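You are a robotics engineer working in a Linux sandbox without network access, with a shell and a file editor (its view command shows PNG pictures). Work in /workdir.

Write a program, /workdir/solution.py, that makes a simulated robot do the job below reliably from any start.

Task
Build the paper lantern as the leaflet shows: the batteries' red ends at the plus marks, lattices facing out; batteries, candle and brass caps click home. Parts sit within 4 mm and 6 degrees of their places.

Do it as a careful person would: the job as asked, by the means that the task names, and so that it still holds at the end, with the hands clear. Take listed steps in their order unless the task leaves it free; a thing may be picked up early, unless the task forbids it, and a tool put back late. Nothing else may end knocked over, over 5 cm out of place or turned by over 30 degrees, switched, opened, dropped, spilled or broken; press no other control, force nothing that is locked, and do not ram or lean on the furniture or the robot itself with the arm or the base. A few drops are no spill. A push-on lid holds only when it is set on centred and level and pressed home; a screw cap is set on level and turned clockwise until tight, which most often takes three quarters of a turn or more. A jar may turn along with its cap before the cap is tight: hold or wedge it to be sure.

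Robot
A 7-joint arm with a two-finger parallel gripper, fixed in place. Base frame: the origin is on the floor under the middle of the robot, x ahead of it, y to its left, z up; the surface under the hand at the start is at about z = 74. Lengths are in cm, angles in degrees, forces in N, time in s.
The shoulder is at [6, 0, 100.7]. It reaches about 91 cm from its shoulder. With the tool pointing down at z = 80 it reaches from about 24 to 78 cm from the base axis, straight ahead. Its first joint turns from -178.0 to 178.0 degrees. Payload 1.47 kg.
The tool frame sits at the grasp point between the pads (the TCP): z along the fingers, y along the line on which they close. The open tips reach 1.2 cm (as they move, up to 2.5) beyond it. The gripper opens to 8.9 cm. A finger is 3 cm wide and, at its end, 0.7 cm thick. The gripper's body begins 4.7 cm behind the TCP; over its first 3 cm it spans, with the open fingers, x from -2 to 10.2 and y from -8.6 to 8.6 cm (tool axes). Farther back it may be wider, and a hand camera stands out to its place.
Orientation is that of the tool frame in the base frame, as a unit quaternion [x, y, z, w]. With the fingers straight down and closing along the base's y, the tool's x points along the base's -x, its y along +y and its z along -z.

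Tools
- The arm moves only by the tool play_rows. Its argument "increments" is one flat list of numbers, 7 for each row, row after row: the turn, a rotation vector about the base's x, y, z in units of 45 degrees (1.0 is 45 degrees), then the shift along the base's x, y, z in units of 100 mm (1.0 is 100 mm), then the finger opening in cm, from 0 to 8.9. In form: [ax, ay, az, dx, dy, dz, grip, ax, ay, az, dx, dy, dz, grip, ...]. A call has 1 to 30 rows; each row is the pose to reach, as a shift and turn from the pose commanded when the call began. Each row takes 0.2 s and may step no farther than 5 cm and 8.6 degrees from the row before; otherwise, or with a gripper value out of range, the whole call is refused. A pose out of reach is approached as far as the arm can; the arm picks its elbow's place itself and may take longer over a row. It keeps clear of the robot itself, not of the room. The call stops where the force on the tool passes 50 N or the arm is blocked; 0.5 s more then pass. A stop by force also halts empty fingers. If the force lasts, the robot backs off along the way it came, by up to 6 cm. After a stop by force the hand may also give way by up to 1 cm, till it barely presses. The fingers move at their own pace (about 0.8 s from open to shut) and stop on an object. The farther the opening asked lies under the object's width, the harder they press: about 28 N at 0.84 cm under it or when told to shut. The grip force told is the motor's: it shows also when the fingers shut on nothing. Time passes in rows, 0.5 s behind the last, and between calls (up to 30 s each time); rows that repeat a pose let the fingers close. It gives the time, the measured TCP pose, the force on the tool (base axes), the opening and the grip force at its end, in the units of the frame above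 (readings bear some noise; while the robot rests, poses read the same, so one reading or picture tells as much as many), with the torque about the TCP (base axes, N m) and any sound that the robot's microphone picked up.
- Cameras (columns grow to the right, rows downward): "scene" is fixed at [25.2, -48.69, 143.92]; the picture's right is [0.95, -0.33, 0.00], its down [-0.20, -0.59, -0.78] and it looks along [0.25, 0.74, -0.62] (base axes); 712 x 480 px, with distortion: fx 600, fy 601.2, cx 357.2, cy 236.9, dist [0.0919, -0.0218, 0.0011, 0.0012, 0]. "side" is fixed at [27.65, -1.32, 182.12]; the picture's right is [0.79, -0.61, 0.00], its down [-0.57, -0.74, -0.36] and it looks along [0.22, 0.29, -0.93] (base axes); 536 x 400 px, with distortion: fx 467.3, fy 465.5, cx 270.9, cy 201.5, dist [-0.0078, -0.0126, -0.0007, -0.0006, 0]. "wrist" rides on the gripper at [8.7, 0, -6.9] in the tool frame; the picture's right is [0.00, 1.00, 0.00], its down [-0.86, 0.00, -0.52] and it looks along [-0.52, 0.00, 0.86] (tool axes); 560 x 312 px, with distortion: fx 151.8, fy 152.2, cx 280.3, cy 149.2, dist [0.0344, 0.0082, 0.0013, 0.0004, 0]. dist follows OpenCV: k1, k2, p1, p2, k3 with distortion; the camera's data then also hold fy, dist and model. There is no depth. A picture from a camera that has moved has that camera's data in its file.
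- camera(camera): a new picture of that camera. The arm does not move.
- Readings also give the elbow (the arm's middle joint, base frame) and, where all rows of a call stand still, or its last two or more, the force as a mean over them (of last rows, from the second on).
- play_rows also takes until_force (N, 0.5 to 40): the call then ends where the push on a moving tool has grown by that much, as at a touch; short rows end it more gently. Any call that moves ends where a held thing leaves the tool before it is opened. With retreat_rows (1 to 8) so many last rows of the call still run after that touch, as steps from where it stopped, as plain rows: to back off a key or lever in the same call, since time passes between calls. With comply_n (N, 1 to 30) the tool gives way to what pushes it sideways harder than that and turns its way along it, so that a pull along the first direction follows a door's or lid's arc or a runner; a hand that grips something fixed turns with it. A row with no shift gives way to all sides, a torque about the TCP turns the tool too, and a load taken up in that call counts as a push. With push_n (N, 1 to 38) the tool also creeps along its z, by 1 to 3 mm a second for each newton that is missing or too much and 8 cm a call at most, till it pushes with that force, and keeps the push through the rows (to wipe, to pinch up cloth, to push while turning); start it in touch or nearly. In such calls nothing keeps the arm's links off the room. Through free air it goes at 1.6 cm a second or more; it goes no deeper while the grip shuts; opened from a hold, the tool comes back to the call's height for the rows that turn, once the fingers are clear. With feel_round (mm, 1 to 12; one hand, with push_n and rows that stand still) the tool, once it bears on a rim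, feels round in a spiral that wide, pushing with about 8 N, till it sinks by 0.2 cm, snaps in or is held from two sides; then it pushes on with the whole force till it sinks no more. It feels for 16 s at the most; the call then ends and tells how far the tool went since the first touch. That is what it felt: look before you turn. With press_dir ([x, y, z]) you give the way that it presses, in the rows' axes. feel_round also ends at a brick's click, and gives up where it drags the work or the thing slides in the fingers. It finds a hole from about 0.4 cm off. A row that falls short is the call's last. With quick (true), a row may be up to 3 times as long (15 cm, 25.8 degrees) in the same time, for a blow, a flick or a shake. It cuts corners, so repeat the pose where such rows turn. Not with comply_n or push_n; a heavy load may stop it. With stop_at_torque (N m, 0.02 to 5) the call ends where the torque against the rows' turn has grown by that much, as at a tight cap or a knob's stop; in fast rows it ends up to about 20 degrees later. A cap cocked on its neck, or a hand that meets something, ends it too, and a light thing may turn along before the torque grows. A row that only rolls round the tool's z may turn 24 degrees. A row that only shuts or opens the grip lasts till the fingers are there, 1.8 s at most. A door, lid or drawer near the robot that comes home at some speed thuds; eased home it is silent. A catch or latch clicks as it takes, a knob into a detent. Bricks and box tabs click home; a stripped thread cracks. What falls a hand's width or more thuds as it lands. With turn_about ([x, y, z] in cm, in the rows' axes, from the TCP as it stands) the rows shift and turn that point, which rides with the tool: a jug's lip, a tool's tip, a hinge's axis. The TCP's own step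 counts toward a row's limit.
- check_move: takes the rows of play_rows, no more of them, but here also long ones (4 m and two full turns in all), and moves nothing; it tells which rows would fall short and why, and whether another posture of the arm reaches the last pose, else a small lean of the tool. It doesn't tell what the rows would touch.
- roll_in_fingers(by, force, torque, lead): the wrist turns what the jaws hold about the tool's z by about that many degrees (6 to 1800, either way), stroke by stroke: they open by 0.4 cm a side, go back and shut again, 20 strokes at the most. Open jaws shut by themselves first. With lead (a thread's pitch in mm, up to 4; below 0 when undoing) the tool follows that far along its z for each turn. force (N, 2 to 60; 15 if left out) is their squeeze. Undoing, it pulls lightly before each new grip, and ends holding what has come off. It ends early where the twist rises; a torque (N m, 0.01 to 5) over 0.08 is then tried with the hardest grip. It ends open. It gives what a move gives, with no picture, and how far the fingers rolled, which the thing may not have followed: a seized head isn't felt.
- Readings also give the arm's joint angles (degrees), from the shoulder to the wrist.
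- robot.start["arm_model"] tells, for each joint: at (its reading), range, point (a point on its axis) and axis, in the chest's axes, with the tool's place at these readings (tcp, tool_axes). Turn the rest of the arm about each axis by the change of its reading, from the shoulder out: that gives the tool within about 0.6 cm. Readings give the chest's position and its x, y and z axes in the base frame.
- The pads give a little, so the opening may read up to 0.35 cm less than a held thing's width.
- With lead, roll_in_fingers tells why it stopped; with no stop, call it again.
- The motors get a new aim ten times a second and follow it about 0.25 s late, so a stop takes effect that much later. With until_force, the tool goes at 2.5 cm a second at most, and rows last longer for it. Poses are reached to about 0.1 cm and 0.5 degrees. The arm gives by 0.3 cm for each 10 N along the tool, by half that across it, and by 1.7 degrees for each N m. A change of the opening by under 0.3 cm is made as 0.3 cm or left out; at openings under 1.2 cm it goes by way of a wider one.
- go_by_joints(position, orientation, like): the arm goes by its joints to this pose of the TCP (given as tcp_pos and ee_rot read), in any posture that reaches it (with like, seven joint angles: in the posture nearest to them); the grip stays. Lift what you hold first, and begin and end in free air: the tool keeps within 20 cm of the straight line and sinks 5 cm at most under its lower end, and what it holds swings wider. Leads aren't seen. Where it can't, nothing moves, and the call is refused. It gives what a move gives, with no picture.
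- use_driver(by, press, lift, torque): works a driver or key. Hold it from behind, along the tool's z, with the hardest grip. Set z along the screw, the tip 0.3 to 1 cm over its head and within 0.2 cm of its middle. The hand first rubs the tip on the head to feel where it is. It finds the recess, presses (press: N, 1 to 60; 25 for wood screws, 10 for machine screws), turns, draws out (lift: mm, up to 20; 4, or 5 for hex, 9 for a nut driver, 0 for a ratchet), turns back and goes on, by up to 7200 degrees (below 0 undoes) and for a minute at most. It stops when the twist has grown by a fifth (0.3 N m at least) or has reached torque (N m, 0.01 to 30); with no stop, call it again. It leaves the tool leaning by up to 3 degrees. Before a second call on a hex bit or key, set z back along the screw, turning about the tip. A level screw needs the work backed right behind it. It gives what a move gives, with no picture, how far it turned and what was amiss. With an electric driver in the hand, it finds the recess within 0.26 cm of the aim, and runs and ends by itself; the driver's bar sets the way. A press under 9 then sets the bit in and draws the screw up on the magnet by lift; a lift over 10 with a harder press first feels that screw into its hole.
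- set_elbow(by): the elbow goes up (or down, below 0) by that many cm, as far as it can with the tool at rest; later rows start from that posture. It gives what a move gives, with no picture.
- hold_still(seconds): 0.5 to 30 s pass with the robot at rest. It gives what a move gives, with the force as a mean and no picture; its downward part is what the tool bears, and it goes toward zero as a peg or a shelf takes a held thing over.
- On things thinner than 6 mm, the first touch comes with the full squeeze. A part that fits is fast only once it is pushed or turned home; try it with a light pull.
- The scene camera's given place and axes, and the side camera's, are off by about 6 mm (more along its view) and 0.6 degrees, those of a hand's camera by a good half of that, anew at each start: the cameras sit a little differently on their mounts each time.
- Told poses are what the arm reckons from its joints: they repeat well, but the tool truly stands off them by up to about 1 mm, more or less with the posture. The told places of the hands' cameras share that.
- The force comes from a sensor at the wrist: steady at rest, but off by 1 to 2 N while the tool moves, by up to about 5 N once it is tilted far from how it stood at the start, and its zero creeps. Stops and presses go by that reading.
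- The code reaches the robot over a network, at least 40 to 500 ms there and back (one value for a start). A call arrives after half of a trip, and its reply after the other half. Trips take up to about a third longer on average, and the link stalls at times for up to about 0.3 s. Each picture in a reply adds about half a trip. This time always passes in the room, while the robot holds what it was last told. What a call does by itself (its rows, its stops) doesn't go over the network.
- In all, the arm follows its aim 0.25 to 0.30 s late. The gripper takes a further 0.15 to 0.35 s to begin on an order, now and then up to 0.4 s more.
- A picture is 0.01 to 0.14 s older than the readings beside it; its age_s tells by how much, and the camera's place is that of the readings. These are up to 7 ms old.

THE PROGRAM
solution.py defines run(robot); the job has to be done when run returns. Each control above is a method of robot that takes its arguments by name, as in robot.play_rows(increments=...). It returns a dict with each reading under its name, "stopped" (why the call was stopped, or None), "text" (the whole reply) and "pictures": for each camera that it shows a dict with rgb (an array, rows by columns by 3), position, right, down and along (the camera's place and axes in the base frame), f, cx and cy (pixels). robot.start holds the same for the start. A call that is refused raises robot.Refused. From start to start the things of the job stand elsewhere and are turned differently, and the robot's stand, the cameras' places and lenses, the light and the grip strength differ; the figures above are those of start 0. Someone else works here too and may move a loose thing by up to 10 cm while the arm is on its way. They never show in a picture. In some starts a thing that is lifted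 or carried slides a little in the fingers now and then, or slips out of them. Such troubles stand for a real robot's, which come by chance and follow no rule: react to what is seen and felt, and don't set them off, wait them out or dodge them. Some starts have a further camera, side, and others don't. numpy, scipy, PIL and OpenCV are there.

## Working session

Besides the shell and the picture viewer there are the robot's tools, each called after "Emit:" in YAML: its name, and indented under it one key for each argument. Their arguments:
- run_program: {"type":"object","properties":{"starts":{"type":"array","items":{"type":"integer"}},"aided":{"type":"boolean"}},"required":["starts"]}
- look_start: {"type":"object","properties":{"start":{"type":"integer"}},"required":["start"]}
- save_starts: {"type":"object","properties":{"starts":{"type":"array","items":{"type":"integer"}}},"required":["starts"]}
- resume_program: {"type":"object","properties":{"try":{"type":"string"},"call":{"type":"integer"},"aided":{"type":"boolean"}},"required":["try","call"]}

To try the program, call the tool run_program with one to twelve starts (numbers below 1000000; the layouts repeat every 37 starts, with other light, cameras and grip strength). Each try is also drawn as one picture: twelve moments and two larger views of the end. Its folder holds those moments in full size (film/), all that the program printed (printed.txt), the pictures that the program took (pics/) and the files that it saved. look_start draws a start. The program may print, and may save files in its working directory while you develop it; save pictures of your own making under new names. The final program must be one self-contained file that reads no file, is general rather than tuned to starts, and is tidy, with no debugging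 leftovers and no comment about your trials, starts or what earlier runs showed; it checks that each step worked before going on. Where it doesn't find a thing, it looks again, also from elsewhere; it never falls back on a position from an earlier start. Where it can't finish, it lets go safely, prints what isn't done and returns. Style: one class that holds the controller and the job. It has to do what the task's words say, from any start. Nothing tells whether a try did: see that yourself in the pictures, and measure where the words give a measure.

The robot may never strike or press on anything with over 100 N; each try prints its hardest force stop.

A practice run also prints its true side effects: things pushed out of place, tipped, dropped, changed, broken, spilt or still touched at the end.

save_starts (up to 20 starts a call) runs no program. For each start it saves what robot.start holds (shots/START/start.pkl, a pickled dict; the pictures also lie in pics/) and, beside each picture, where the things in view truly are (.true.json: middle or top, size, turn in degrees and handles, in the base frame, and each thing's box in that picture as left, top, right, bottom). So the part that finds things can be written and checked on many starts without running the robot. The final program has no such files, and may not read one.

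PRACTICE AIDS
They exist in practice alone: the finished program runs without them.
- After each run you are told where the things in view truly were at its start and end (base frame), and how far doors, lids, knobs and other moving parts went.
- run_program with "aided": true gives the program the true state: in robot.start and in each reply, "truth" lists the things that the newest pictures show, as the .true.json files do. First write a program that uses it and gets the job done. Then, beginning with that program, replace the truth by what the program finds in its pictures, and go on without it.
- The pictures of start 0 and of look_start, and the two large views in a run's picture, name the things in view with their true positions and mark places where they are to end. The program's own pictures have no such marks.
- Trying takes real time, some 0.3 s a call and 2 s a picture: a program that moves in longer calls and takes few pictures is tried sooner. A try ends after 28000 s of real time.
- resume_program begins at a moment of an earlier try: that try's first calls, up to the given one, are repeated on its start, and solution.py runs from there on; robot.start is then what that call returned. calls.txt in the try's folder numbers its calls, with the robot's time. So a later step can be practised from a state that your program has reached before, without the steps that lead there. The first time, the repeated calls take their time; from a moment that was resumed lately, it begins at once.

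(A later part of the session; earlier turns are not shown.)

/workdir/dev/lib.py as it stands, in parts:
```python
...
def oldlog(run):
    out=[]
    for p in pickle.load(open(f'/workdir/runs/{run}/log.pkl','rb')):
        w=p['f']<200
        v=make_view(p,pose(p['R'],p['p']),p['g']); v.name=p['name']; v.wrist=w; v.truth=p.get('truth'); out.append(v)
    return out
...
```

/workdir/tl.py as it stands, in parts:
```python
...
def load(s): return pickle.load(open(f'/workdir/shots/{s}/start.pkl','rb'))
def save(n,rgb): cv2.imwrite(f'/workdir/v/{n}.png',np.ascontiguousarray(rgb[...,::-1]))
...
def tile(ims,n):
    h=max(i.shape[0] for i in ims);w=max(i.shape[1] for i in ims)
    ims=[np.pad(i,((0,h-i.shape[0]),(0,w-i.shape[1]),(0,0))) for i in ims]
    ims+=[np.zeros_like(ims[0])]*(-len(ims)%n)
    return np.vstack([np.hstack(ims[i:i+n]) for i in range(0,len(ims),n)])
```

```bash
cd /workdir; ls -la . src dev runs | head -100; wc -l src/*.py dev/*.py
```

```text
.:
total 52
drwxr-xr-x  9 agent agent 4096 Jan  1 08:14 .
drwxr-xr-x 22 root  root  4096 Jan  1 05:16 ..
drwxr-xr-x  2 agent agent 4096 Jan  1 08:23 dev
drwxr-xr-x  2 agent agent 4096 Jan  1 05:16 pics
drwxr-xr-x 18 agent agent 4096 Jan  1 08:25 runs
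drwxr-xr-x 42 agent agent 4096 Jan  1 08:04 shots
-rw-r--r--  1 agent agent 4644 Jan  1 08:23 solution.py
drwxr-xr-x  2 agent agent 4096 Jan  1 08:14 src
drwxr-xr-x  3 agent agent 4096 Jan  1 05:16 start0
-rw-r--r--  1 agent agent 2055 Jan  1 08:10 tl.py
drwxr-xr-x  2 agent agent 4096 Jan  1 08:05 v

dev:
total 56
drwxr-xr-x 2 agent agent 4096 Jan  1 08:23 .
drwxr-xr-x 9 agent agent 4096 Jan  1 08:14 ..
-rw-r--r-- 1 agent agent 3015 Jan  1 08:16 base.py
-rw-r--r-- 1 agent agent  440 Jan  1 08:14 cal0.pkl
-rw-r--r-- 1 agent agent 1193 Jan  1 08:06 e1.py
-rw-r--r-- 1 agent agent  799 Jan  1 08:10 e2.py
-rw-r--r-- 1 agent agent 1495 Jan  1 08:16 e3.py
-rw-r--r-- 1 agent agent 1629 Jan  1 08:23 e4.py
-rw-r--r-- 1 agent agent 1329 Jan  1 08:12 leaf.py
-rw-r--r-- 1 agent agent 2229 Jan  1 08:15 lib.py
-rw-r--r-- 1 agent agent  847 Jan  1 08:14 m1.py
-rw-r--r-- 1 agent agent 1900 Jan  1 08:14 m2.py
-rw-r--r-- 1 agent agent 1159 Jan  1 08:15 m3.py
-rw-r--r-- 1 agent agent 1377 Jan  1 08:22 m4.py

runs:
total 72
drwxr-xr-x 18 agent agent 4096 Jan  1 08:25 .
drwxr-xr-x  9 agent agent 4096 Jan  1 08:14 ..
drwxr-xr-x  3 agent agent 4096 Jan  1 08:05 003_start4
drwxr-xr-x  4 agent agent 4096 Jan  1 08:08 004_start0
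drwxr-xr-x  4 agent agent 4096 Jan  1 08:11 005_start0
drwxr-xr-x  4 agent agent 4096 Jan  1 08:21 006_start0
drwxr-xr-x  4 agent agent 4096 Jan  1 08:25 007_start11
drwxr-xr-x  4 agent agent 4096 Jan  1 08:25 007_start15
drwxr-xr-x  4 agent agent 4096 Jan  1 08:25 007_start17
drwxr-xr-x  4 agent agent 4096 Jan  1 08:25 007_start19
drwxr-xr-x  4 agent agent 4096 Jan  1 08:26 007_start22
drwxr-xr-x  4 agent agent 4096 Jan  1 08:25 007_start26
drwxr-xr-x  4 agent agent 4096 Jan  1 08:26 007_start29
drwxr-xr-x  4 agent agent 4096 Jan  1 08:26 007_start3
drwxr-xr-x  4 agent agent 4096 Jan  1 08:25 007_start31
drwxr-xr-x  4 agent agent 4096 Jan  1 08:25 007_start33
drwxr-xr-x  4 agent agent 4096 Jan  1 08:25 007_start7
drwxr-xr-x  4 agent agent 4096 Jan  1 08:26 007_start8

src:
total 28
drwxr-xr-x 2 agent agent 4096 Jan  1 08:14 .
drwxr-xr-x 9 agent agent 4096 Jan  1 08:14 ..
-rw-r--r-- 1 agent agent 6490 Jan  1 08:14 a_geom.py
-rw-r--r-- 1 agent agent 1668 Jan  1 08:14 b_model.py
-rw-r--r-- 1 agent agent 7210 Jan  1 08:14 c_fit.py
  189 src/a_geom.py
   35 src/b_model.py
  147 src/c_fit.py
   60 dev/base.py
   33 dev/e1.py
   20 dev/e2.py
   26 dev/e3.py
   30 dev/e4.py
   21 dev/leaf.py
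   38 dev/lib.py
   15 dev/m1.py
   26 dev/m2.py
   10 dev/m3.py
   20 dev/m4.py
  670 total
```

```bash
cd /workdir; cat src/a_geom.py src/b_model.py src/c_fit.py
```

```text
"""Builds the paper lantern.

Lengths are in cm, angles in degrees and forces in N. A pose is a 4 x 4 matrix.
Every part has a model made of convex solids. The models are fitted to the edges
in the pictures, and they keep the hand clear of everything that has been seen.
"""
import itertools
from types import SimpleNamespace

import cv2
import numpy as np
from scipy.spatial import ConvexHull
from scipy.spatial.transform import Rotation

X, Y, Z = np.eye(3)


# ---------------------------------------------------------------- poses

def unit(v):
    v = np.asarray(v, float)
    return v / np.maximum(np.linalg.norm(v, axis=-1, keepdims=True), 1e-12)


def pose(rotation=None, place=(0, 0, 0)):
    T = np.eye(4)
    if rotation is not None:
        T[:3, :3] = rotation
    T[:3, 3] = place
    return T


def shift(x=0.0, y=0.0, z=0.0):
    return pose(None, (x, y, z))


def turn(axis, angle):
    return pose(Rotation.from_rotvec(unit(axis) * np.radians(angle)).as_matrix())


def moved(T, by):
    return shift(*by) @ T


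def nudge(v):
    """The pose given by a shift and a rotation vector in degrees."""
    return pose(Rotation.from_rotvec(np.radians(v[3:])).as_matrix(), v[:3])


def inverse(T):
    return pose(T[:3, :3].T, -T[:3, :3].T @ T[:3, 3])


def apply(T, points):
    return np.asarray(points, float) @ T[:3, :3].T + T[:3, 3]


def rotation_between(A, B):
    """The rotation vector, in degrees and base axes, that leads from A to B."""
    return np.degrees(Rotation.from_matrix(B[:3, :3] @ A[:3, :3].T).as_rotvec())


def apart(A, B):
    """The distance and the angle between two poses."""
    return np.linalg.norm(A[:3, 3] - B[:3, 3]), np.linalg.norm(rotation_between(A, B))


def blend(A, B, share):
    T = nudge(np.r_[0, 0, 0, share * rotation_between(A, B)]) @ A
    T[:3, 3] = A[:3, 3] + share * (B[:3, 3] - A[:3, 3])
    return T


def bearing(v):
    return np.degrees(np.arctan2(v[1], v[0]))


def angle_between(a, b):
    return np.degrees(np.arccos(np.clip(unit(a) @ unit(b), -1, 1)))


def wrap(angle):
    return (angle + 180) % 360 - 180


def flat(x, y, z, yaw):
    return shift(x, y, z) @ turn(Z, yaw)


def hand_pose(place, heading, pitch=0.0):
    """Fingers down with the camera towards the heading; pitch swings the fingers that way."""
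    return flat(*place, heading) @ turn(X, 180) @ turn(Y, pitch)


# ---------------------------------------------------------------- shapes

def solid(corners):
    """A convex solid: its planes, and its edges with the normals on either side."""
    corners = np.unique(np.round(np.asarray(corners, float), 6), axis=0)
    hull = ConvexHull(corners)
    edges = []
    for face, others in enumerate(hull.neighbors):
        for k, other in enumerate(others):
            n1, n2 = hull.equations[face, :3], hull.equations[other, :3]
            if other > face and n1 @ n2 < 0.99999:
                edges.append((*corners[np.delete(hull.simplices[face], k)], n1, n2))
    _, distinct = np.unique(np.round(hull.equations, 3) + 0.0, axis=0, return_index=True)
    middle = (corners.min(0) + corners.max(0)) / 2
    return SimpleNamespace(corners=corners[hull.vertices], planes=hull.equations[distinct], edges=edges,
                           middle=middle, radius=np.linalg.norm(corners - middle, axis=1).max())


def block(xs, ys, zs):
    """A box; a single number stands for that much to either side."""
    spans = [(-s, s) if np.isscalar(s) else s for s in (xs, ys, zs)]
    return solid(list(itertools.product(*spans)))


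def ring(radius, z, count=24):
    a = np.arange(count) * 2 * np.pi / count
    return np.c_[radius * np.cos(a), radius * np.sin(a), np.full(count, z)]


def lathe(profile, count=24):
    """A round solid about z, from pairs of radius and height."""
    return solid(np.vstack([ring(r, z, count) for r, z in profile]))


def placed(T, body):
    return solid(apply(T, body.corners))


def loop(points, normal):
    """A closed line drawn on a face."""
    points = np.asarray(points, float)
    return [(a, b, normal, normal) for a, b in zip(points, np.roll(points, -1, 0))]


def square(x, y, z, half):
    return [(x - half, y - half, z), (x + half, y - half, z), (x + half, y + half, z), (x - half, y + half, z)]


def depth_in(body, points):
    """How far points lie inside a solid; below zero outside."""
    return -(points @ body.planes[:, :3].T + body.planes[:, 3]).max(-1)


def shape(solids, marks=(), spacing=0.3):
    """A model, with points spread along the edges that its solids leave in the open."""
    rows = []
    for owner, edges in [(body, body.edges) for body in solids] + [(None, marks)]:
        for a, b, n1, n2 in edges:
            count = max(1, round(np.linalg.norm(b - a) / spacing))
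            points = a + (np.arange(count)[:, None] + 0.5) / count * (b - a)
            free = np.ones(count, bool)
            for body in solids:
                if owner is not None and body is not owner:
                    for n, m in ((n1, n2), (n2, n1)):
                        free &= depth_in(body, points + 0.01 * (n - unit(m - (m @ n) * n))) < 0
            sharp = owner is None or n1 @ n2 < 0.7
            rows += [np.r_[p, (b - a) / count, n1, n2, sharp] for p in points[free]]
    rows = np.array(rows)
    corners = np.vstack([body.corners for body in solids])
    middle = (corners.min(0) + corners.max(0)) / 2
    return SimpleNamespace(solids=solids, corners=corners, middle=middle,
                           radius=np.linalg.norm(corners - middle, axis=1).max(),
                           points=rows[:, :3], steps=rows[:, 3:6], n1=rows[:, 6:9], n2=rows[:, 9:12],
                           sharp=rows[:, 12] > 0)


def blocked(solids, eye, points, grow=0.0):
    """Which points the solids hide from the eye; all in the solids' frame."""
    rays = points - eye
    lengths = np.linalg.norm(rays, axis=1)
    rays = rays / lengths[:, None]
    hidden = np.zeros(len(points), bool)
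    for body in solids:
        to = body.middle - eye
        near = np.flatnonzero((to @ to - (rays @ to) ** 2 < (body.radius + 2 * abs(grow)) ** 2) & ~hidden)
        if len(near):
            rate = rays[near] @ body.planes[:, :3].T
            rate[np.abs(rate) < 1e-9] = 1e-9
            t = (grow - body.planes[:, :3] @ eye - body.planes[:, 3]) / rate
            enter = np.where(rate < 0, t, 0).max(1)
            leave = np.minimum(np.where(rate > 0, t, np.inf).min(1), lengths[near])
            hidden[near] = enter < leave
    return hidden


# ---------------------------------------------------------------- the hand

CAMERA_PLACE = np.array([8.7, 0, -6.9])
CAMERA_LOOK = unit([-0.517, 0, 0.856])
HAND_BODY = [
    solid([(sx * x, sy * y, z) for x, y, z in ((2.0, 4.8, -4.6), (2.3, 5.2, -5.5), (3.7, 5.0, -13))
           for sx in (-1, 1) for sy in (-1, 1)]),
    lathe([(5.0, -13), (5.0, -30)], 10),
    block((-5.5, -3), 2.2, (-13, -8.4))]
HAND_CAMERA = [
    solid([(x, y, z) for x, z in ((7.3, -7.6), (10.1, -5.9), (11.6, -8.5), (8.8, -10.2)) for y in (-1.6, 1.6)]),
    solid([(x, y, z) for x, z in ((8, -8.4), (9, -10), (3, -13.8), (3, -12)) for y in (-0.7, 0.7)])]
FINGER_CACHE = {}


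def tip_reach(opening):
    """How far the finger tips stand beyond the TCP."""
    return np.sqrt(5.5 ** 2 - ((opening - 1.8) / 2) ** 2) - 3


def hand_solids(opening):
    """Fingers, links and body in the tool frame."""
    opening = round(opening * 20) / 20
    if opening not in FINGER_CACHE:
        y, z = opening / 2, tip_reach(opening)
        elbow_y, elbow_z = np.interp(opening, (0, 3.2, 6, 8.9), (5.1, 6.6, 7.7, 8.6)), z - 7.5
        outlines = [(1.5, [(y, z), (y + 0.7, z), (y + 0.7, z - 5), (y, z - 5)]),
                    (1.0, [(y + 0.7, z - 1.5), (y + 1.3, z - 1.5), (y + 1.3, z - 5), (y + 0.7, z - 5)]),
                    (1.6, [(y + 0.1, z - 5), (y + 1.6, z - 4.3), (elbow_y, elbow_z + 0.6),
                           (elbow_y, elbow_z - 0.8), (3, -9.5)])]
        FINGER_CACHE[opening] = [solid([(x, side * y, z) for y, z in outline for x in (-half, half)])
                                 for half, outline in outlines for side in (-1, 1)] + HAND_BODY
    return FINGER_CACHE[opening]


# ---------------------------------------------------------------- pictures

def make_view(picture, tool=None, opening=None):
    """A picture with its camera; tool is given where the camera rides on the hand."""
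    axes = np.c_[picture["right"], picture["down"], picture["along"]]
    rgb = np.asarray(picture["rgb"])[..., :3].astype(np.float32)
    return SimpleNamespace(
        rgb=rgb, smooth=cv2.GaussianBlur(rgb, (0, 0), 0.5), tool=tool, opening=opening,
        told=pose(Rotation.from_matrix(axes).as_matrix(), picture["position"]), fix=np.eye(4),
        focal=np.array([picture["f"], picture.get("fy", picture["f"])], float),
        centre=np.array([picture["cx"], picture["cy"]], float),
        dist=np.array(picture.get("dist", np.zeros(5)), float), size=np.array(rgb.shape[1::-1]))


def camera_of(view):
    return view.told @ view.fix


def to_pixels(view, local):
    """Pixels of points given in the camera's frame; points out of sight go far outside."""
    depth = np.maximum(local[..., 2], 1e-3)
    x, y = local[..., 0] / depth, local[..., 1] / depth
    k1, k2, p1, p2, k3 = view.dist
    r2 = x * x + y * y
    limit = 1.5 * ((view.size / 2 / view.focal) ** 2).sum()
    near = np.minimum(r2, limit)
    gain = 1 + near * (k1 + near * (k2 + near * k3))
    inside = r2 < limit
    u = x * gain + inside * (2 * p1 * x * y + p2 * (r2 + 2 * x * x))
    v = y * gain + inside * (p1 * (r2 + 2 * y * y) + 2 * p2 * x * y)
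    return np.clip(np.stack([u, v], -1) * view.focal + view.centre, -3000, 3000)


def project(view, points):
    return to_pixels(view, apply(inverse(camera_of(view)), points))


def in_frame(view, pixels, margin=2):
    return ((pixels > margin) & (pixels < view.size - 1 - margin)).all(-1)


def sample(image, pixels):
    grid = np.ascontiguousarray(pixels, np.float32)
    table = grid.reshape(-1, grid.shape[-2], 2)
    values = cv2.remap(image, table, None, cv2.INTER_LINEAR, borderMode=cv2.BORDER_REPLICATE)
    return values.reshape(grid.shape[:-1] + image.shape[2:])


def hidden_in(view, points, others):
    """Which points lie behind the hand or behind other things, given as (shape, pose)."""
    eye = camera_of(view)[:3, 3]
    screens = [(model.solids, T) for model, T in others]
    if view.opening is not None:
        screens.append((hand_solids(view.opening), view.tool))
    hidden = np.zeros(len(points), bool)
    ends = points + 0.25 * unit(eye - points)
    for solids, T in screens:
        back = inverse(T)
        hidden |= blocked(solids, apply(back, eye), apply(back, ends), 0.06)
    return hidden


def visible_edges(view, model, T, others=()):
    """The numbers of the model's edge points that the view should show, and which are on its outline."""
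    eye = apply(inverse(T), camera_of(view)[:3, 3])
    look = unit(eye - model.points)
    f1, f2 = (look * model.n1).sum(1), (look * model.n2).sum(1)
    outline = f1 * f2 < 0
    shown = np.flatnonzero(outline | (model.sharp & (f1 > 0.08) & (f2 > 0.08)))
    shown = shown[in_frame(view, project(view, apply(T, model.points[shown])), 4)]
    shown = shown[~blocked(model.solids, eye, model.points[shown] + 0.05 * look[shown], -0.01)]
    shown = shown[~hidden_in(view, apply(T, model.points[shown]), others)]
    return shown, outline[shown]


CONTRAST = np.array([[0.3, 0.5, 0.2], [0.9, -0.9, 0], [0.3, 0.4, -0.7]], np.float32).T


def edge_search(view, pixels, along, reach):
    """Offsets across each expected edge to the likeliest real edge, and that edge's strength."""
    across = along[:, ::-1] * (1, -1)
    offsets = np.arange(-np.ceil(reach) - 1, np.ceil(reach) + 1.01, 0.5)
    line = pixels[:, None] + offsets[None, :, None] * across[:, None]
    profile = sum(sample(view.smooth, line + k * along[:, None]) for k in (-1, 0, 1)) / 3
    profile = (12 * np.sqrt(profile + 15)) @ CONTRAST
    slope = np.linalg.norm(profile[:, 2:] - profile[:, :-2], axis=2)
    before, at, after = slope[:, :-2], slope[:, 1:-1], slope[:, 2:]
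    offsets = offsets[2:-2]
    merit = ((at >= before) & (at > after)) * at / (at + 4) * np.exp(-0.5 * (offsets / (0.7 * reach)) ** 2)
    rows, best = np.arange(len(pixels)), merit.argmax(1)
    before, at, after = before[rows, best], at[rows, best], after[rows, best]
    fine = 0.25 * (before - after) / np.minimum(before - 2 * at + after, -1e-6)
    return offsets[best] + np.clip(fine, -0.25, 0.25), np.where(merit[rows, best] > 0, at, 0), across


def edge_terms(view, model, T, shown, reach):
    """Per edge point: its miss in pixels, its length, its clearness and how part and camera move it."""
    to_camera = inverse(camera_of(view)) @ T
    points = model.points[shown]
    local = apply(to_camera, points)
    pixels = to_pixels(view, local)
    lens = np.stack([(to_pixels(view, local + 0.01 * e) - pixels) / 0.01 for e in (X, Y, Z)], -1)
    step = np.einsum("nij,nj->ni", lens, model.steps[shown] @ to_camera[:3, :3].T)
    miss, strength, across = edge_search(view, pixels, unit(step), reach)
    pull = np.einsum("ni,nij->nj", across, lens)
    own = pull @ to_camera[:3, :3]
    return SimpleNamespace(miss=miss, length=np.minimum(np.linalg.norm(step, axis=1), 5),
                           clear=strength ** 2 / (strength ** 2 + 9), pixels=pixels, across=across,
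                           part=np.c_[own, np.radians(np.cross(points, own))],
                           camera=-np.c_[pull, np.radians(np.cross(local, pull))])


def fit(model, T, views, spread, others=(), reaches=(6, 4, 3, 2, 1.5, 1.5), camera_spread=None):
    """Moves a model until its edges lie on those in the views.

    spread says how far the pose may be off along and about the model's own axes.
    With camera_spread, the correction of the views' common camera is found too.
    """
    free = 6 if camera_spread is None else 12
    prior = np.diag(1 / np.r_[spread, camera_spread if free == 12 else []] ** 2)
    start, total = T, np.zeros(free)
    for reach in reaches:
        terms = []
        for view in views:
            shown, _ = visible_edges(view, model, T, others)
            if len(shown):
                terms.append(edge_terms(view, model, T, shown, reach))
        if not terms:
            return SimpleNamespace(pose=start, score=0.0, seen=0.0, error=np.asarray(spread, float))
        miss, length, clear = (np.concatenate([getattr(t, key) for t in terms]) for key in ("miss", "length", "clear"))
        J = np.vstack([np.c_[t.part, t.camera][:, :free] for t in terms])
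        change = np.zeros(free)
        for _ in range(4):
            weight = length * clear / (1 + ((miss - J @ change) / (0.3 * reach)) ** 2) ** 2 / reach ** 2
            normal = J.T @ (weight[:, None] * J) + prior
            change = np.linalg.solve(normal, J.T @ (weight * miss) - prior @ total)
        total += change
        T = T @ nudge(change[:6])
        if free == 12:
            fix = views[0].fix @ nudge(change[6:])
            for view in views:
                view.fix = fix
    agree = clear * np.exp(-0.5 * ((miss - J @ change) / 0.6) ** 2)
    return SimpleNamespace(pose=T, score=(length * agree).sum() / length.sum(), seen=length.sum(),
                           error=np.sqrt(np.diag(np.linalg.inv(normal)))[:6])
```

```bash
cd /workdir; cat dev/lib.py dev/base.py dev/e4.py tl.py
```

```text
import sys,glob,pickle; sys.path.insert(0,'/workdir')
for _f in sorted(glob.glob('/workdir/src/[a-y]_*.py')): exec(compile(open(_f).read(),_f,'exec'))
from tl import save,up,tile,load,truth
np.set_printoptions(precision=2,suppress=True,linewidth=170)
def oldlog(run):
    out=[]
    for p in pickle.load(open(f'/workdir/runs/{run}/log.pkl','rb')):
        w=p['f']<200
        v=make_view(p,pose(p['R'],p['p']),p['g']); v.name=p['name']; v.wrist=w; v.truth=p.get('truth'); out.append(v)
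    return out
def draw(view,items,k=4,others=(),pad=14,box=None,gam=.8):
    pts=[]
    for m,T in items:
        sh,_=visible_edges(view,m,T,others); pts.append(project(view,apply(T,m.points[sh])))
    P=np.vstack(pts)
    if box is None:
        Q=P if len(P) else project(view,apply(items[0][1],items[0][0].corners))
        lo=np.clip(Q.min(0)-pad,0,view.size-20).astype(int);hi=np.clip(Q.max(0)+pad,lo+20,view.size).astype(int)
    else: lo,hi=np.array(box[:2]),np.array(box[2:])
    if k>20: k=k/max(hi-lo)
    im=up((255*(view.rgb[lo[1]:hi[1],lo[0]:hi[0]]/255)**gam).astype(np.uint8),k)
    for u in P: cv2.circle(im,tuple(np.round(((u-lo+.5)*k-.5)*16).astype(int)),13,(0,255,255),-1,cv2.LINE_AA,4)
    return im
def plane(v,T,r1,r2,k,grid=1.):
    "picture of the xy plane of T"
    a,b=np.meshgrid(np.arange(r1[0],r1[1],1/k),np.arange(r2[1],r2[0],-1/k))
    m=project(v,apply(T,np.dstack([a,b,0*a]))).astype(np.float32)
    im=cv2.remap(v.rgb,m,None,cv2.INTER_CUBIC).clip(0,255);im=(255*(im/255)**.7).astype(np.uint8)
    for x in np.arange(np.ceil(r1[0]/grid),r1[1]/grid)*grid:
        for y in np.arange(np.ceil(r2[0]/grid),r2[1]/grid)*grid: cv2.circle(im,(int(round((x-r1[0])*k)),int(round((r2[1]-y)*k))),2 if x%1==0 and y%1==0 else 1,(0,255,255) if x and y else (255,0,255),-1)
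    return im
def vec(T): return np.r_[T[:3,3],np.degrees(Rotation.from_matrix(T[:3,:3]).as_rotvec())]
def rayd(v,uv):
    K=np.array([[v.focal[0],0,v.centre[0]],[0,v.focal[1],v.centre[1]],[0,0,1]])
    n=cv2.undistortPointsIter(np.array(uv,float).reshape(-1,1,2),K,v.dist,None,None,(3,50,1e-9))[:,0]
    return unit(np.c_[n,np.ones(len(n))]@camera_of(v)[:3,:3].T)
def onz(v,uv,z):
    d=rayd(v,uv);c=camera_of(v)[:3,3];return c+d*((z-c[2])/d[:,2:])
import numpy as np, pickle, time, os
from scipy.spatial.transform import Rotation as Rot
def rz(a): return Rot.from_euler('z',a,degrees=True).as_matrix()
def rot(axis,a):
    axis=np.asarray(axis,float); return Rot.from_rotvec(axis/np.linalg.norm(axis)*np.radians(a)).as_matrix()
def tool(head,pitch=0,roll=0):
    "tool x points along heading; pitch>0 swings tool z toward the heading"
    R=rz(head)@np.diag([1.,-1,-1])
    return R@rot([0,1,0],pitch)@rot([1,0,0],roll)
CAM=np.array([8.7,0,-6.9])
class Arm:
    def __init__(s,robot):
        s.r=robot; s.log=[]; s.take(robot.start); s.sync(); s.g=min(8.9,s.last['grip_width'])
    def take(s,d):
        s.last=d; s.p=np.array(d['tcp_pos']); s.R=Rot.from_quat(d['ee_rot']).as_matrix(); return d
    def sync(s): s.cp=s.p.copy(); s.cR=s.R.copy()
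    def rows(s,poses,**kw):
        inc=[]
        for p,R,g in poses:
            inc+=list(Rot.from_matrix(R@s.cR.T).as_rotvec()/np.radians(45))+list((p-s.cp)/10)+[g]
        d=s.take(s.r.play_rows(increments=[float(x) for x in inc],**kw))
        s.cp,s.cR,s.g=poses[-1]
        e=np.linalg.norm(s.p-s.cp)
        if e>.5 and not kw: print('SHORT',round(e,2),s.cp,d['text'])
        if d['stopped'] or kw or e>.5: s.sync()
        if d['stopped']: print('STOP',d['stopped'])
        return d
    def line(s,p,R=None,g=None,step=4.,turn=8.,hold=1,**kw):
        p=np.array(p,float); R=s.cR if R is None else R; g=s.g if g is None else g
        rv=Rot.from_matrix(R@s.cR.T).as_rotvec()
        n=max(1,int(np.ceil(max(np.linalg.norm(p-s.cp)/step,np.degrees(np.linalg.norm(rv))/turn))))
        P=[(s.cp+(p-s.cp)*k/n,Rot.from_rotvec(rv*k/n).as_matrix()@s.cR,g) for k in range(1,n+1)]
        P+=[P[-1]]*hold
        for i in range(0,len(P),18):
            d=s.rows(P[i:i+18],**kw)
            if d['stopped']: break
        return d
    def head(s,p,R):
        az=np.degrees(np.arctan2(p[1],p[0]-6)); y=R[:,1]; h=np.degrees(np.arctan2(y[1],y[0]))+90
        return az,(h-az+180)%360-180
    def go(s,p,R,g=None):
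        p=np.array(p,float)
        a0,h0=s.head(s.cp,s.cR); a1,h1=s.head(p,R)
        j7=s.last['joint angles'][6]
        if abs(h0)>120 and h0*j7>0: h0-=360*np.sign(h0)
        t=a1+h1-a0-h0
        if abs(t)>140:
            p0,R0=s.cp.copy(),s.cR.copy()
            for k in (1,2): s.line(p0+(p-p0)*k/3,rz(t*k/3)@R0,g,hold=0)
        d=s.line(p,R,g)
        e=np.linalg.norm(s.p-p); a=np.degrees(Rot.from_matrix(R@s.R.T).magnitude())
        if e>.3 or a>1: print('off',e,a,d['text']); s.sync()
        return d
    def shot(s,name,cam='wrist'):
        d=s.r.camera(camera=cam); pic=dict(d['pictures'][cam]); pic.update(p=s.p,R=s.R,g=s.last['grip_width'],name=name,q=s.last['joint angles'],truth=d.get('truth'))
        s.log.append(pic); return pic
    def look(s,name,target,head,dist,pitch=0,g=None):
        R=tool(head,pitch); along=R@np.array([-.52,0,.856])
        s.go(np.array(target)-along*dist-R@CAM,R,g); return s.shot(name)
    def dump(s): pickle.dump(s.log,open('log.pkl','wb'))
def run(robot):
    a=Arm(robot); T={}
    def learn(d):
        for t in d.get('truth') or []: T[t['name'],tuple(t['centre'])]=t
    learn(robot.start)
    def pol(az,r,z): return [6+r*np.cos(np.radians(az)),r*np.sin(np.radians(az)),z]
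    a.line([a.p[0],a.p[1],110],g=8.9,hold=0)
    for az in (60,15,-30):
        a.go(pol(az,44,114),tool(az,20)); learn(a.shot('sweep'))
    c=lambda k:np.mean([t['centre'] for t in T.values() if k in t['name']],0)
    def frame(k):
        y=[t['yaw'] for t in T.values() if k in t['name']][0]; return c(k)*[1,1,0],rz(y),y
    o,R,y=frame('post')
    for u,v,h,p in ((10,-14,90,15),(-6,-16,45,10)):
        t=o+R@[u,v,0]; a.go(t+[0,0,99],tool(y+h,p)); a.shot('right')
    pl=c('plinth');pl[2]=76.8; az=np.degrees(np.arctan2(pl[1],pl[0]-6))
    a.go(pl+[0,0,20],tool(az-70))
    for h,d,p in ((-70,19,0),(10,20,20),(90,19,0)): a.look('plinth',pl,az+h,d,p)
    if int(abs(pl[0])*10)%4==0:
        p0=a.cp.copy();R0=a.cR.copy()
        for off in ([0,0,0],[.05,0,0],[.1,0,0],[.1,.05,0],[.1,.1,0],[0,0,0],[0,0,-1],[0,0,-2],[0,0,0]):
            d=a.line(p0+off,R0); print(off,np.round(a.p-a.cp,2),np.round(np.degrees(Rot.from_matrix(a.R@R0.T).as_rotvec()),2),d['time'])
        for k in (.2,.4,0):
            d=a.line(p0,rot([1,1,0],k)@R0); print(k,np.round(a.p-a.cp,2),np.round(np.degrees(Rot.from_matrix(a.R@a.cR.T).as_rotvec()),2),d['time'])
    a.line(pl+[0,0,20],hold=0)
    o,R,y=frame('panel')
    for u,v,h,p in ((6,-12,150,10),(-9,-13,90,15),(-6,0,0,10)):
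        t=o+R@[u,v,0]; a.go(t+[0,0,96],tool(y+h,p)); a.shot('left')
    for p in a.log: p['truth']=list(T.values())
    a.dump()
import cv2,numpy as np,pickle,json,sys
def load(s): return pickle.load(open(f'/workdir/shots/{s}/start.pkl','rb'))
def save(n,rgb): cv2.imwrite(f'/workdir/v/{n}.png',np.ascontiguousarray(rgb[...,::-1]))
def up(a,k): return cv2.resize(a,None,fx=k,fy=k,interpolation=cv2.INTER_CUBIC)
def truth(s):
    import glob
    out={}
    for f in glob.glob(f'/workdir/shots/{s}/pics/*.true.json'):
        for t in json.load(open(f))['things']:
            out[(t['name'],tuple(t['centre']))]=t
    return list(out.values())
def project(p,P):
    P=np.asarray(P,float)-p['position']
    x=P@p['right'];y=P@p['down'];z=P@p['along']
    x=x/z;y=y/z;k1,k2,p1,p2,k3=p['dist'];r2=x*x+y*y
    g=1+k1*r2+k2*r2*r2+k3*r2**3
    xd=x*g+2*p1*x*y+p2*(r2+2*x*x);yd=y*g+p1*(r2+2*y*y)+2*p2*x*y
    return np.stack([xd*p['f']+p['cx'],yd*p['fy']+p['cy']],-1)
def ortho(p,c,yaw,w,h,z,k):
    u,v=np.meshgrid((np.arange(int(w*k))-w*k/2)/k,(np.arange(int(h*k))-h*k/2)/k)
    a=np.radians(yaw);ex=np.array([np.cos(a),np.sin(a)]);ey=np.array([-ex[1],ex[0]])
    xy=np.array(c[:2])+u[...,None]*ex-v[...,None]*ey
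    m=project(p,np.dstack([xy,np.full(u.shape,z)])).astype(np.float32)
    return cv2.remap(p['rgb'],m[...,0],m[...,1],cv2.INTER_CUBIC)
def ray(p,uv):
    K=np.array([[p['f'],0,p['cx']],[0,p['fy'],p['cy']],[0,0,1]])
    n=cv2.undistortPointsIter(np.array(uv,float).reshape(-1,1,2),K,np.array(p['dist']),None,None,(3,50,1e-9))[:,0]
    d=n[:,:1]*p['right']+n[:,1:]*p['down']+p['along']; return d/np.linalg.norm(d,axis=1,keepdims=True)
def tri(obs):
    A=np.zeros((3,3));b=np.zeros(3)
    for p,uv in obs:
        d=ray(p,uv)[0];M=np.eye(3)-np.outer(d,d);A+=M;b+=M@p['position']
    return np.linalg.solve(A,b)
def onz(p,uv,z):
    d=ray(p,uv);return p['position']+d*((z-p['position'][2])/d[:,2:])
def tile(ims,n):
    h=max(i.shape[0] for i in ims);w=max(i.shape[1] for i in ims)
    ims=[np.pad(i,((0,h-i.shape[0]),(0,w-i.shape[1]),(0,0))) for i in ims]
    ims+=[np.zeros_like(ims[0])]*(-len(ims)%n)
    return np.vstack([np.hstack(ims[i:i+n]) for i in range(0,len(ims),n)])
```

```bash
cd /workdir; ls -la --time-style=full-iso runs/007_start3 runs/007_start33 | head -40; cat runs/007_start3/calls.txt | tail -5; cat > dev/t1.py <<'E'
exec(open('/workdir/dev/lib.py').read())
vs=oldlog('007_start3')
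d=load(3)
ims=[v.rgb.astype(np.uint8) for v in vs]
save('t1',tile(ims,3))
print([v.name for v in vs])
for t in vs[0].truth: print({k:t[k] for k in t if k not in('box',)})
E
python dev/t1.py
```

```text
runs/007_start3:
total 6932
drwxr-xr-x  4 agent agent    4096 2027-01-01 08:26:06.737664046 +0000 .
drwxr-xr-x 18 agent agent    4096 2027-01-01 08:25:26.269662339 +0000 ..
-rw-r--r--  1 agent agent     453 1970-01-01 00:00:00.000000000 +0000 calls.txt
drwxr-xr-x  2 agent agent    4096 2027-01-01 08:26:06.729664046 +0000 film
-rw-r--r--  1 agent agent 1286223 1970-01-01 00:00:00.000000000 +0000 film.png
-rw-r--r--  1 agent agent 5776291 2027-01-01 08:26:00.369772746 +0000 log.pkl
drwxr-xr-x  2 agent agent    4096 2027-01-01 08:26:00.361056320 +0000 pics
-rw-r--r--  1 agent agent       0 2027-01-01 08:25:21.846861472 +0000 printed.txt
-rw-r--r--  1 agent agent    4644 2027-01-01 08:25:21.524424182 +0000 solution.py

runs/007_start33:
total 7004
drwxr-xr-x  4 agent agent    4096 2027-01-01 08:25:20.277662086 +0000 .
drwxr-xr-x 18 agent agent    4096 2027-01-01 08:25:26.269662339 +0000 ..
-rw-r--r--  1 agent agent     453 1970-01-01 00:00:00.000000000 +0000 calls.txt
drwxr-xr-x  2 agent agent    4096 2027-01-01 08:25:20.269662086 +0000 film
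-rw-r--r--  1 agent agent 1355908 1970-01-01 00:00:00.000000000 +0000 film.png
-rw-r--r--  1 agent agent 5776291 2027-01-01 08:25:12.309661750 +0000 log.pkl
drwxr-xr-x  2 agent agent    4096 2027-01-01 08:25:12.294658840 +0000 pics
-rw-r--r--  1 agent agent    1163 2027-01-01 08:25:11.511947650 +0000 printed.txt
-rw-r--r--  1 agent agent    4644 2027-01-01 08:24:31.044935936 +0000 solution.py
21 31.6 s camera
22 34.1 s play_rows
23 34.3 s camera
24 37.6 s play_rows
25 37.8 s camera
['sweep', 'sweep', 'sweep', 'right', 'right', 'plinth', 'plinth', 'plinth', 'left', 'left', 'left']
{'name': 'lantern plinth', 'centre': [53.0, 27.7, 76.0], 'size': [16.0, 16.0, 3.9], 'yaw': 44.0, 'tilt': 0, 'foot_top_z': [74.0, 77.9]}
{'name': 'grooved post', 'centre': [72.6, 16.9, 83.0], 'size': [2.0, 2.0, 16.3], 'yaw': -51.0, 'tilt': 0, 'foot_top_z': [74.9, 91.2]}
{'name': 'grooved post', 'centre': [76.6, 11.9, 83.0], 'size': [2.0, 2.0, 16.3], 'yaw': -51.0, 'tilt': 0, 'foot_top_z': [74.9, 91.2]}
{'name': 'grooved post', 'centre': [80.7, 6.8, 83.0], 'size': [2.0, 2.0, 16.3], 'yaw': -51.0, 'tilt': 0, 'foot_top_z': [74.9, 91.2]}
{'name': 'grooved post', 'centre': [84.8, 1.7, 83.0], 'size': [2.0, 2.0, 16.3], 'yaw': -51.0, 'tilt': 0, 'foot_top_z': [74.9, 91.2]}
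{'name': 'cream lattice panel', 'centre': [22.6, 57.8, 80.7], 'size': [10.9, 0.6, 11.8], 'yaw': -49.0, 'tilt': 0, 'foot_top_z': [74.8, 86.6]}
{'name': 'red lattice panel', 'centre': [32.0, 46.9, 80.7], 'size': [10.9, 0.6, 11.8], 'yaw': -49.0, 'tilt': 0, 'foot_top_z': [74.8, 86.6]}
{'name': 'cream lattice panel', 'centre': [27.9, 62.4, 80.7], 'size': [10.9, 0.6, 11.8], 'yaw': -49.0, 'tilt': 0, 'foot_top_z': [74.8, 86.6]}
{'name': 'red lattice panel', 'centre': [37.3, 51.4, 80.7], 'size': [10.9, 0.6, 11.8], 'yaw': -49.0, 'tilt': 0, 'foot_top_z': [74.8, 86.6]}
{'name': 'top rail', 'centre': [60.0, -4.7, 75.1], 'size': [16.8, 2.0, 1.2], 'yaw': 130.0, 'tilt': 27, 'foot_top_z': [74.0, 76.2]}
{'name': 'top rail', 'centre': [63.2, 4.0, 75.4], 'size': [16.8, 2.0, 1.2], 'yaw': -51.0, 'tilt': 0, 'foot_top_z': [74.8, 76.0]}
{'name': 'top rail', 'centre': [67.2, 7.1, 75.4], 'size': [16.8, 2.0, 1.2], 'yaw': -51.0, 'tilt': 180, 'foot_top_z': [74.8, 76.0]}
{'name': 'top rail', 'centre': [71.1, 10.2, 75.4], 'size': [16.8, 2.0, 1.2], 'yaw': -51.0, 'tilt': 180, 'foot_top_z': [74.8, 76.0]}
{'name': 'lantern roof', 'centre': [27.7, 32.3, 77.0], 'size': [11.2, 11.2, 4.6], 'yaw': -26.0, 'tilt': 7, 'foot_top_z': [73.9, 80.1]}
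{'name': 'lantern battery', 'centre': [72.3, -6.2, 75.9], 'size': [5.0, 1.4, 1.4], 'yaw': 123.0, 'tilt': 3, 'foot_top_z': [75.2, 76.6]}
{'name': 'lantern battery', 'centre': [54.6, 9.8, 75.3], 'size': [5.0, 1.4, 1.4], 'yaw': -47.0, 'tilt': 16, 'foot_top_z': [74.0, 76.7]}
```

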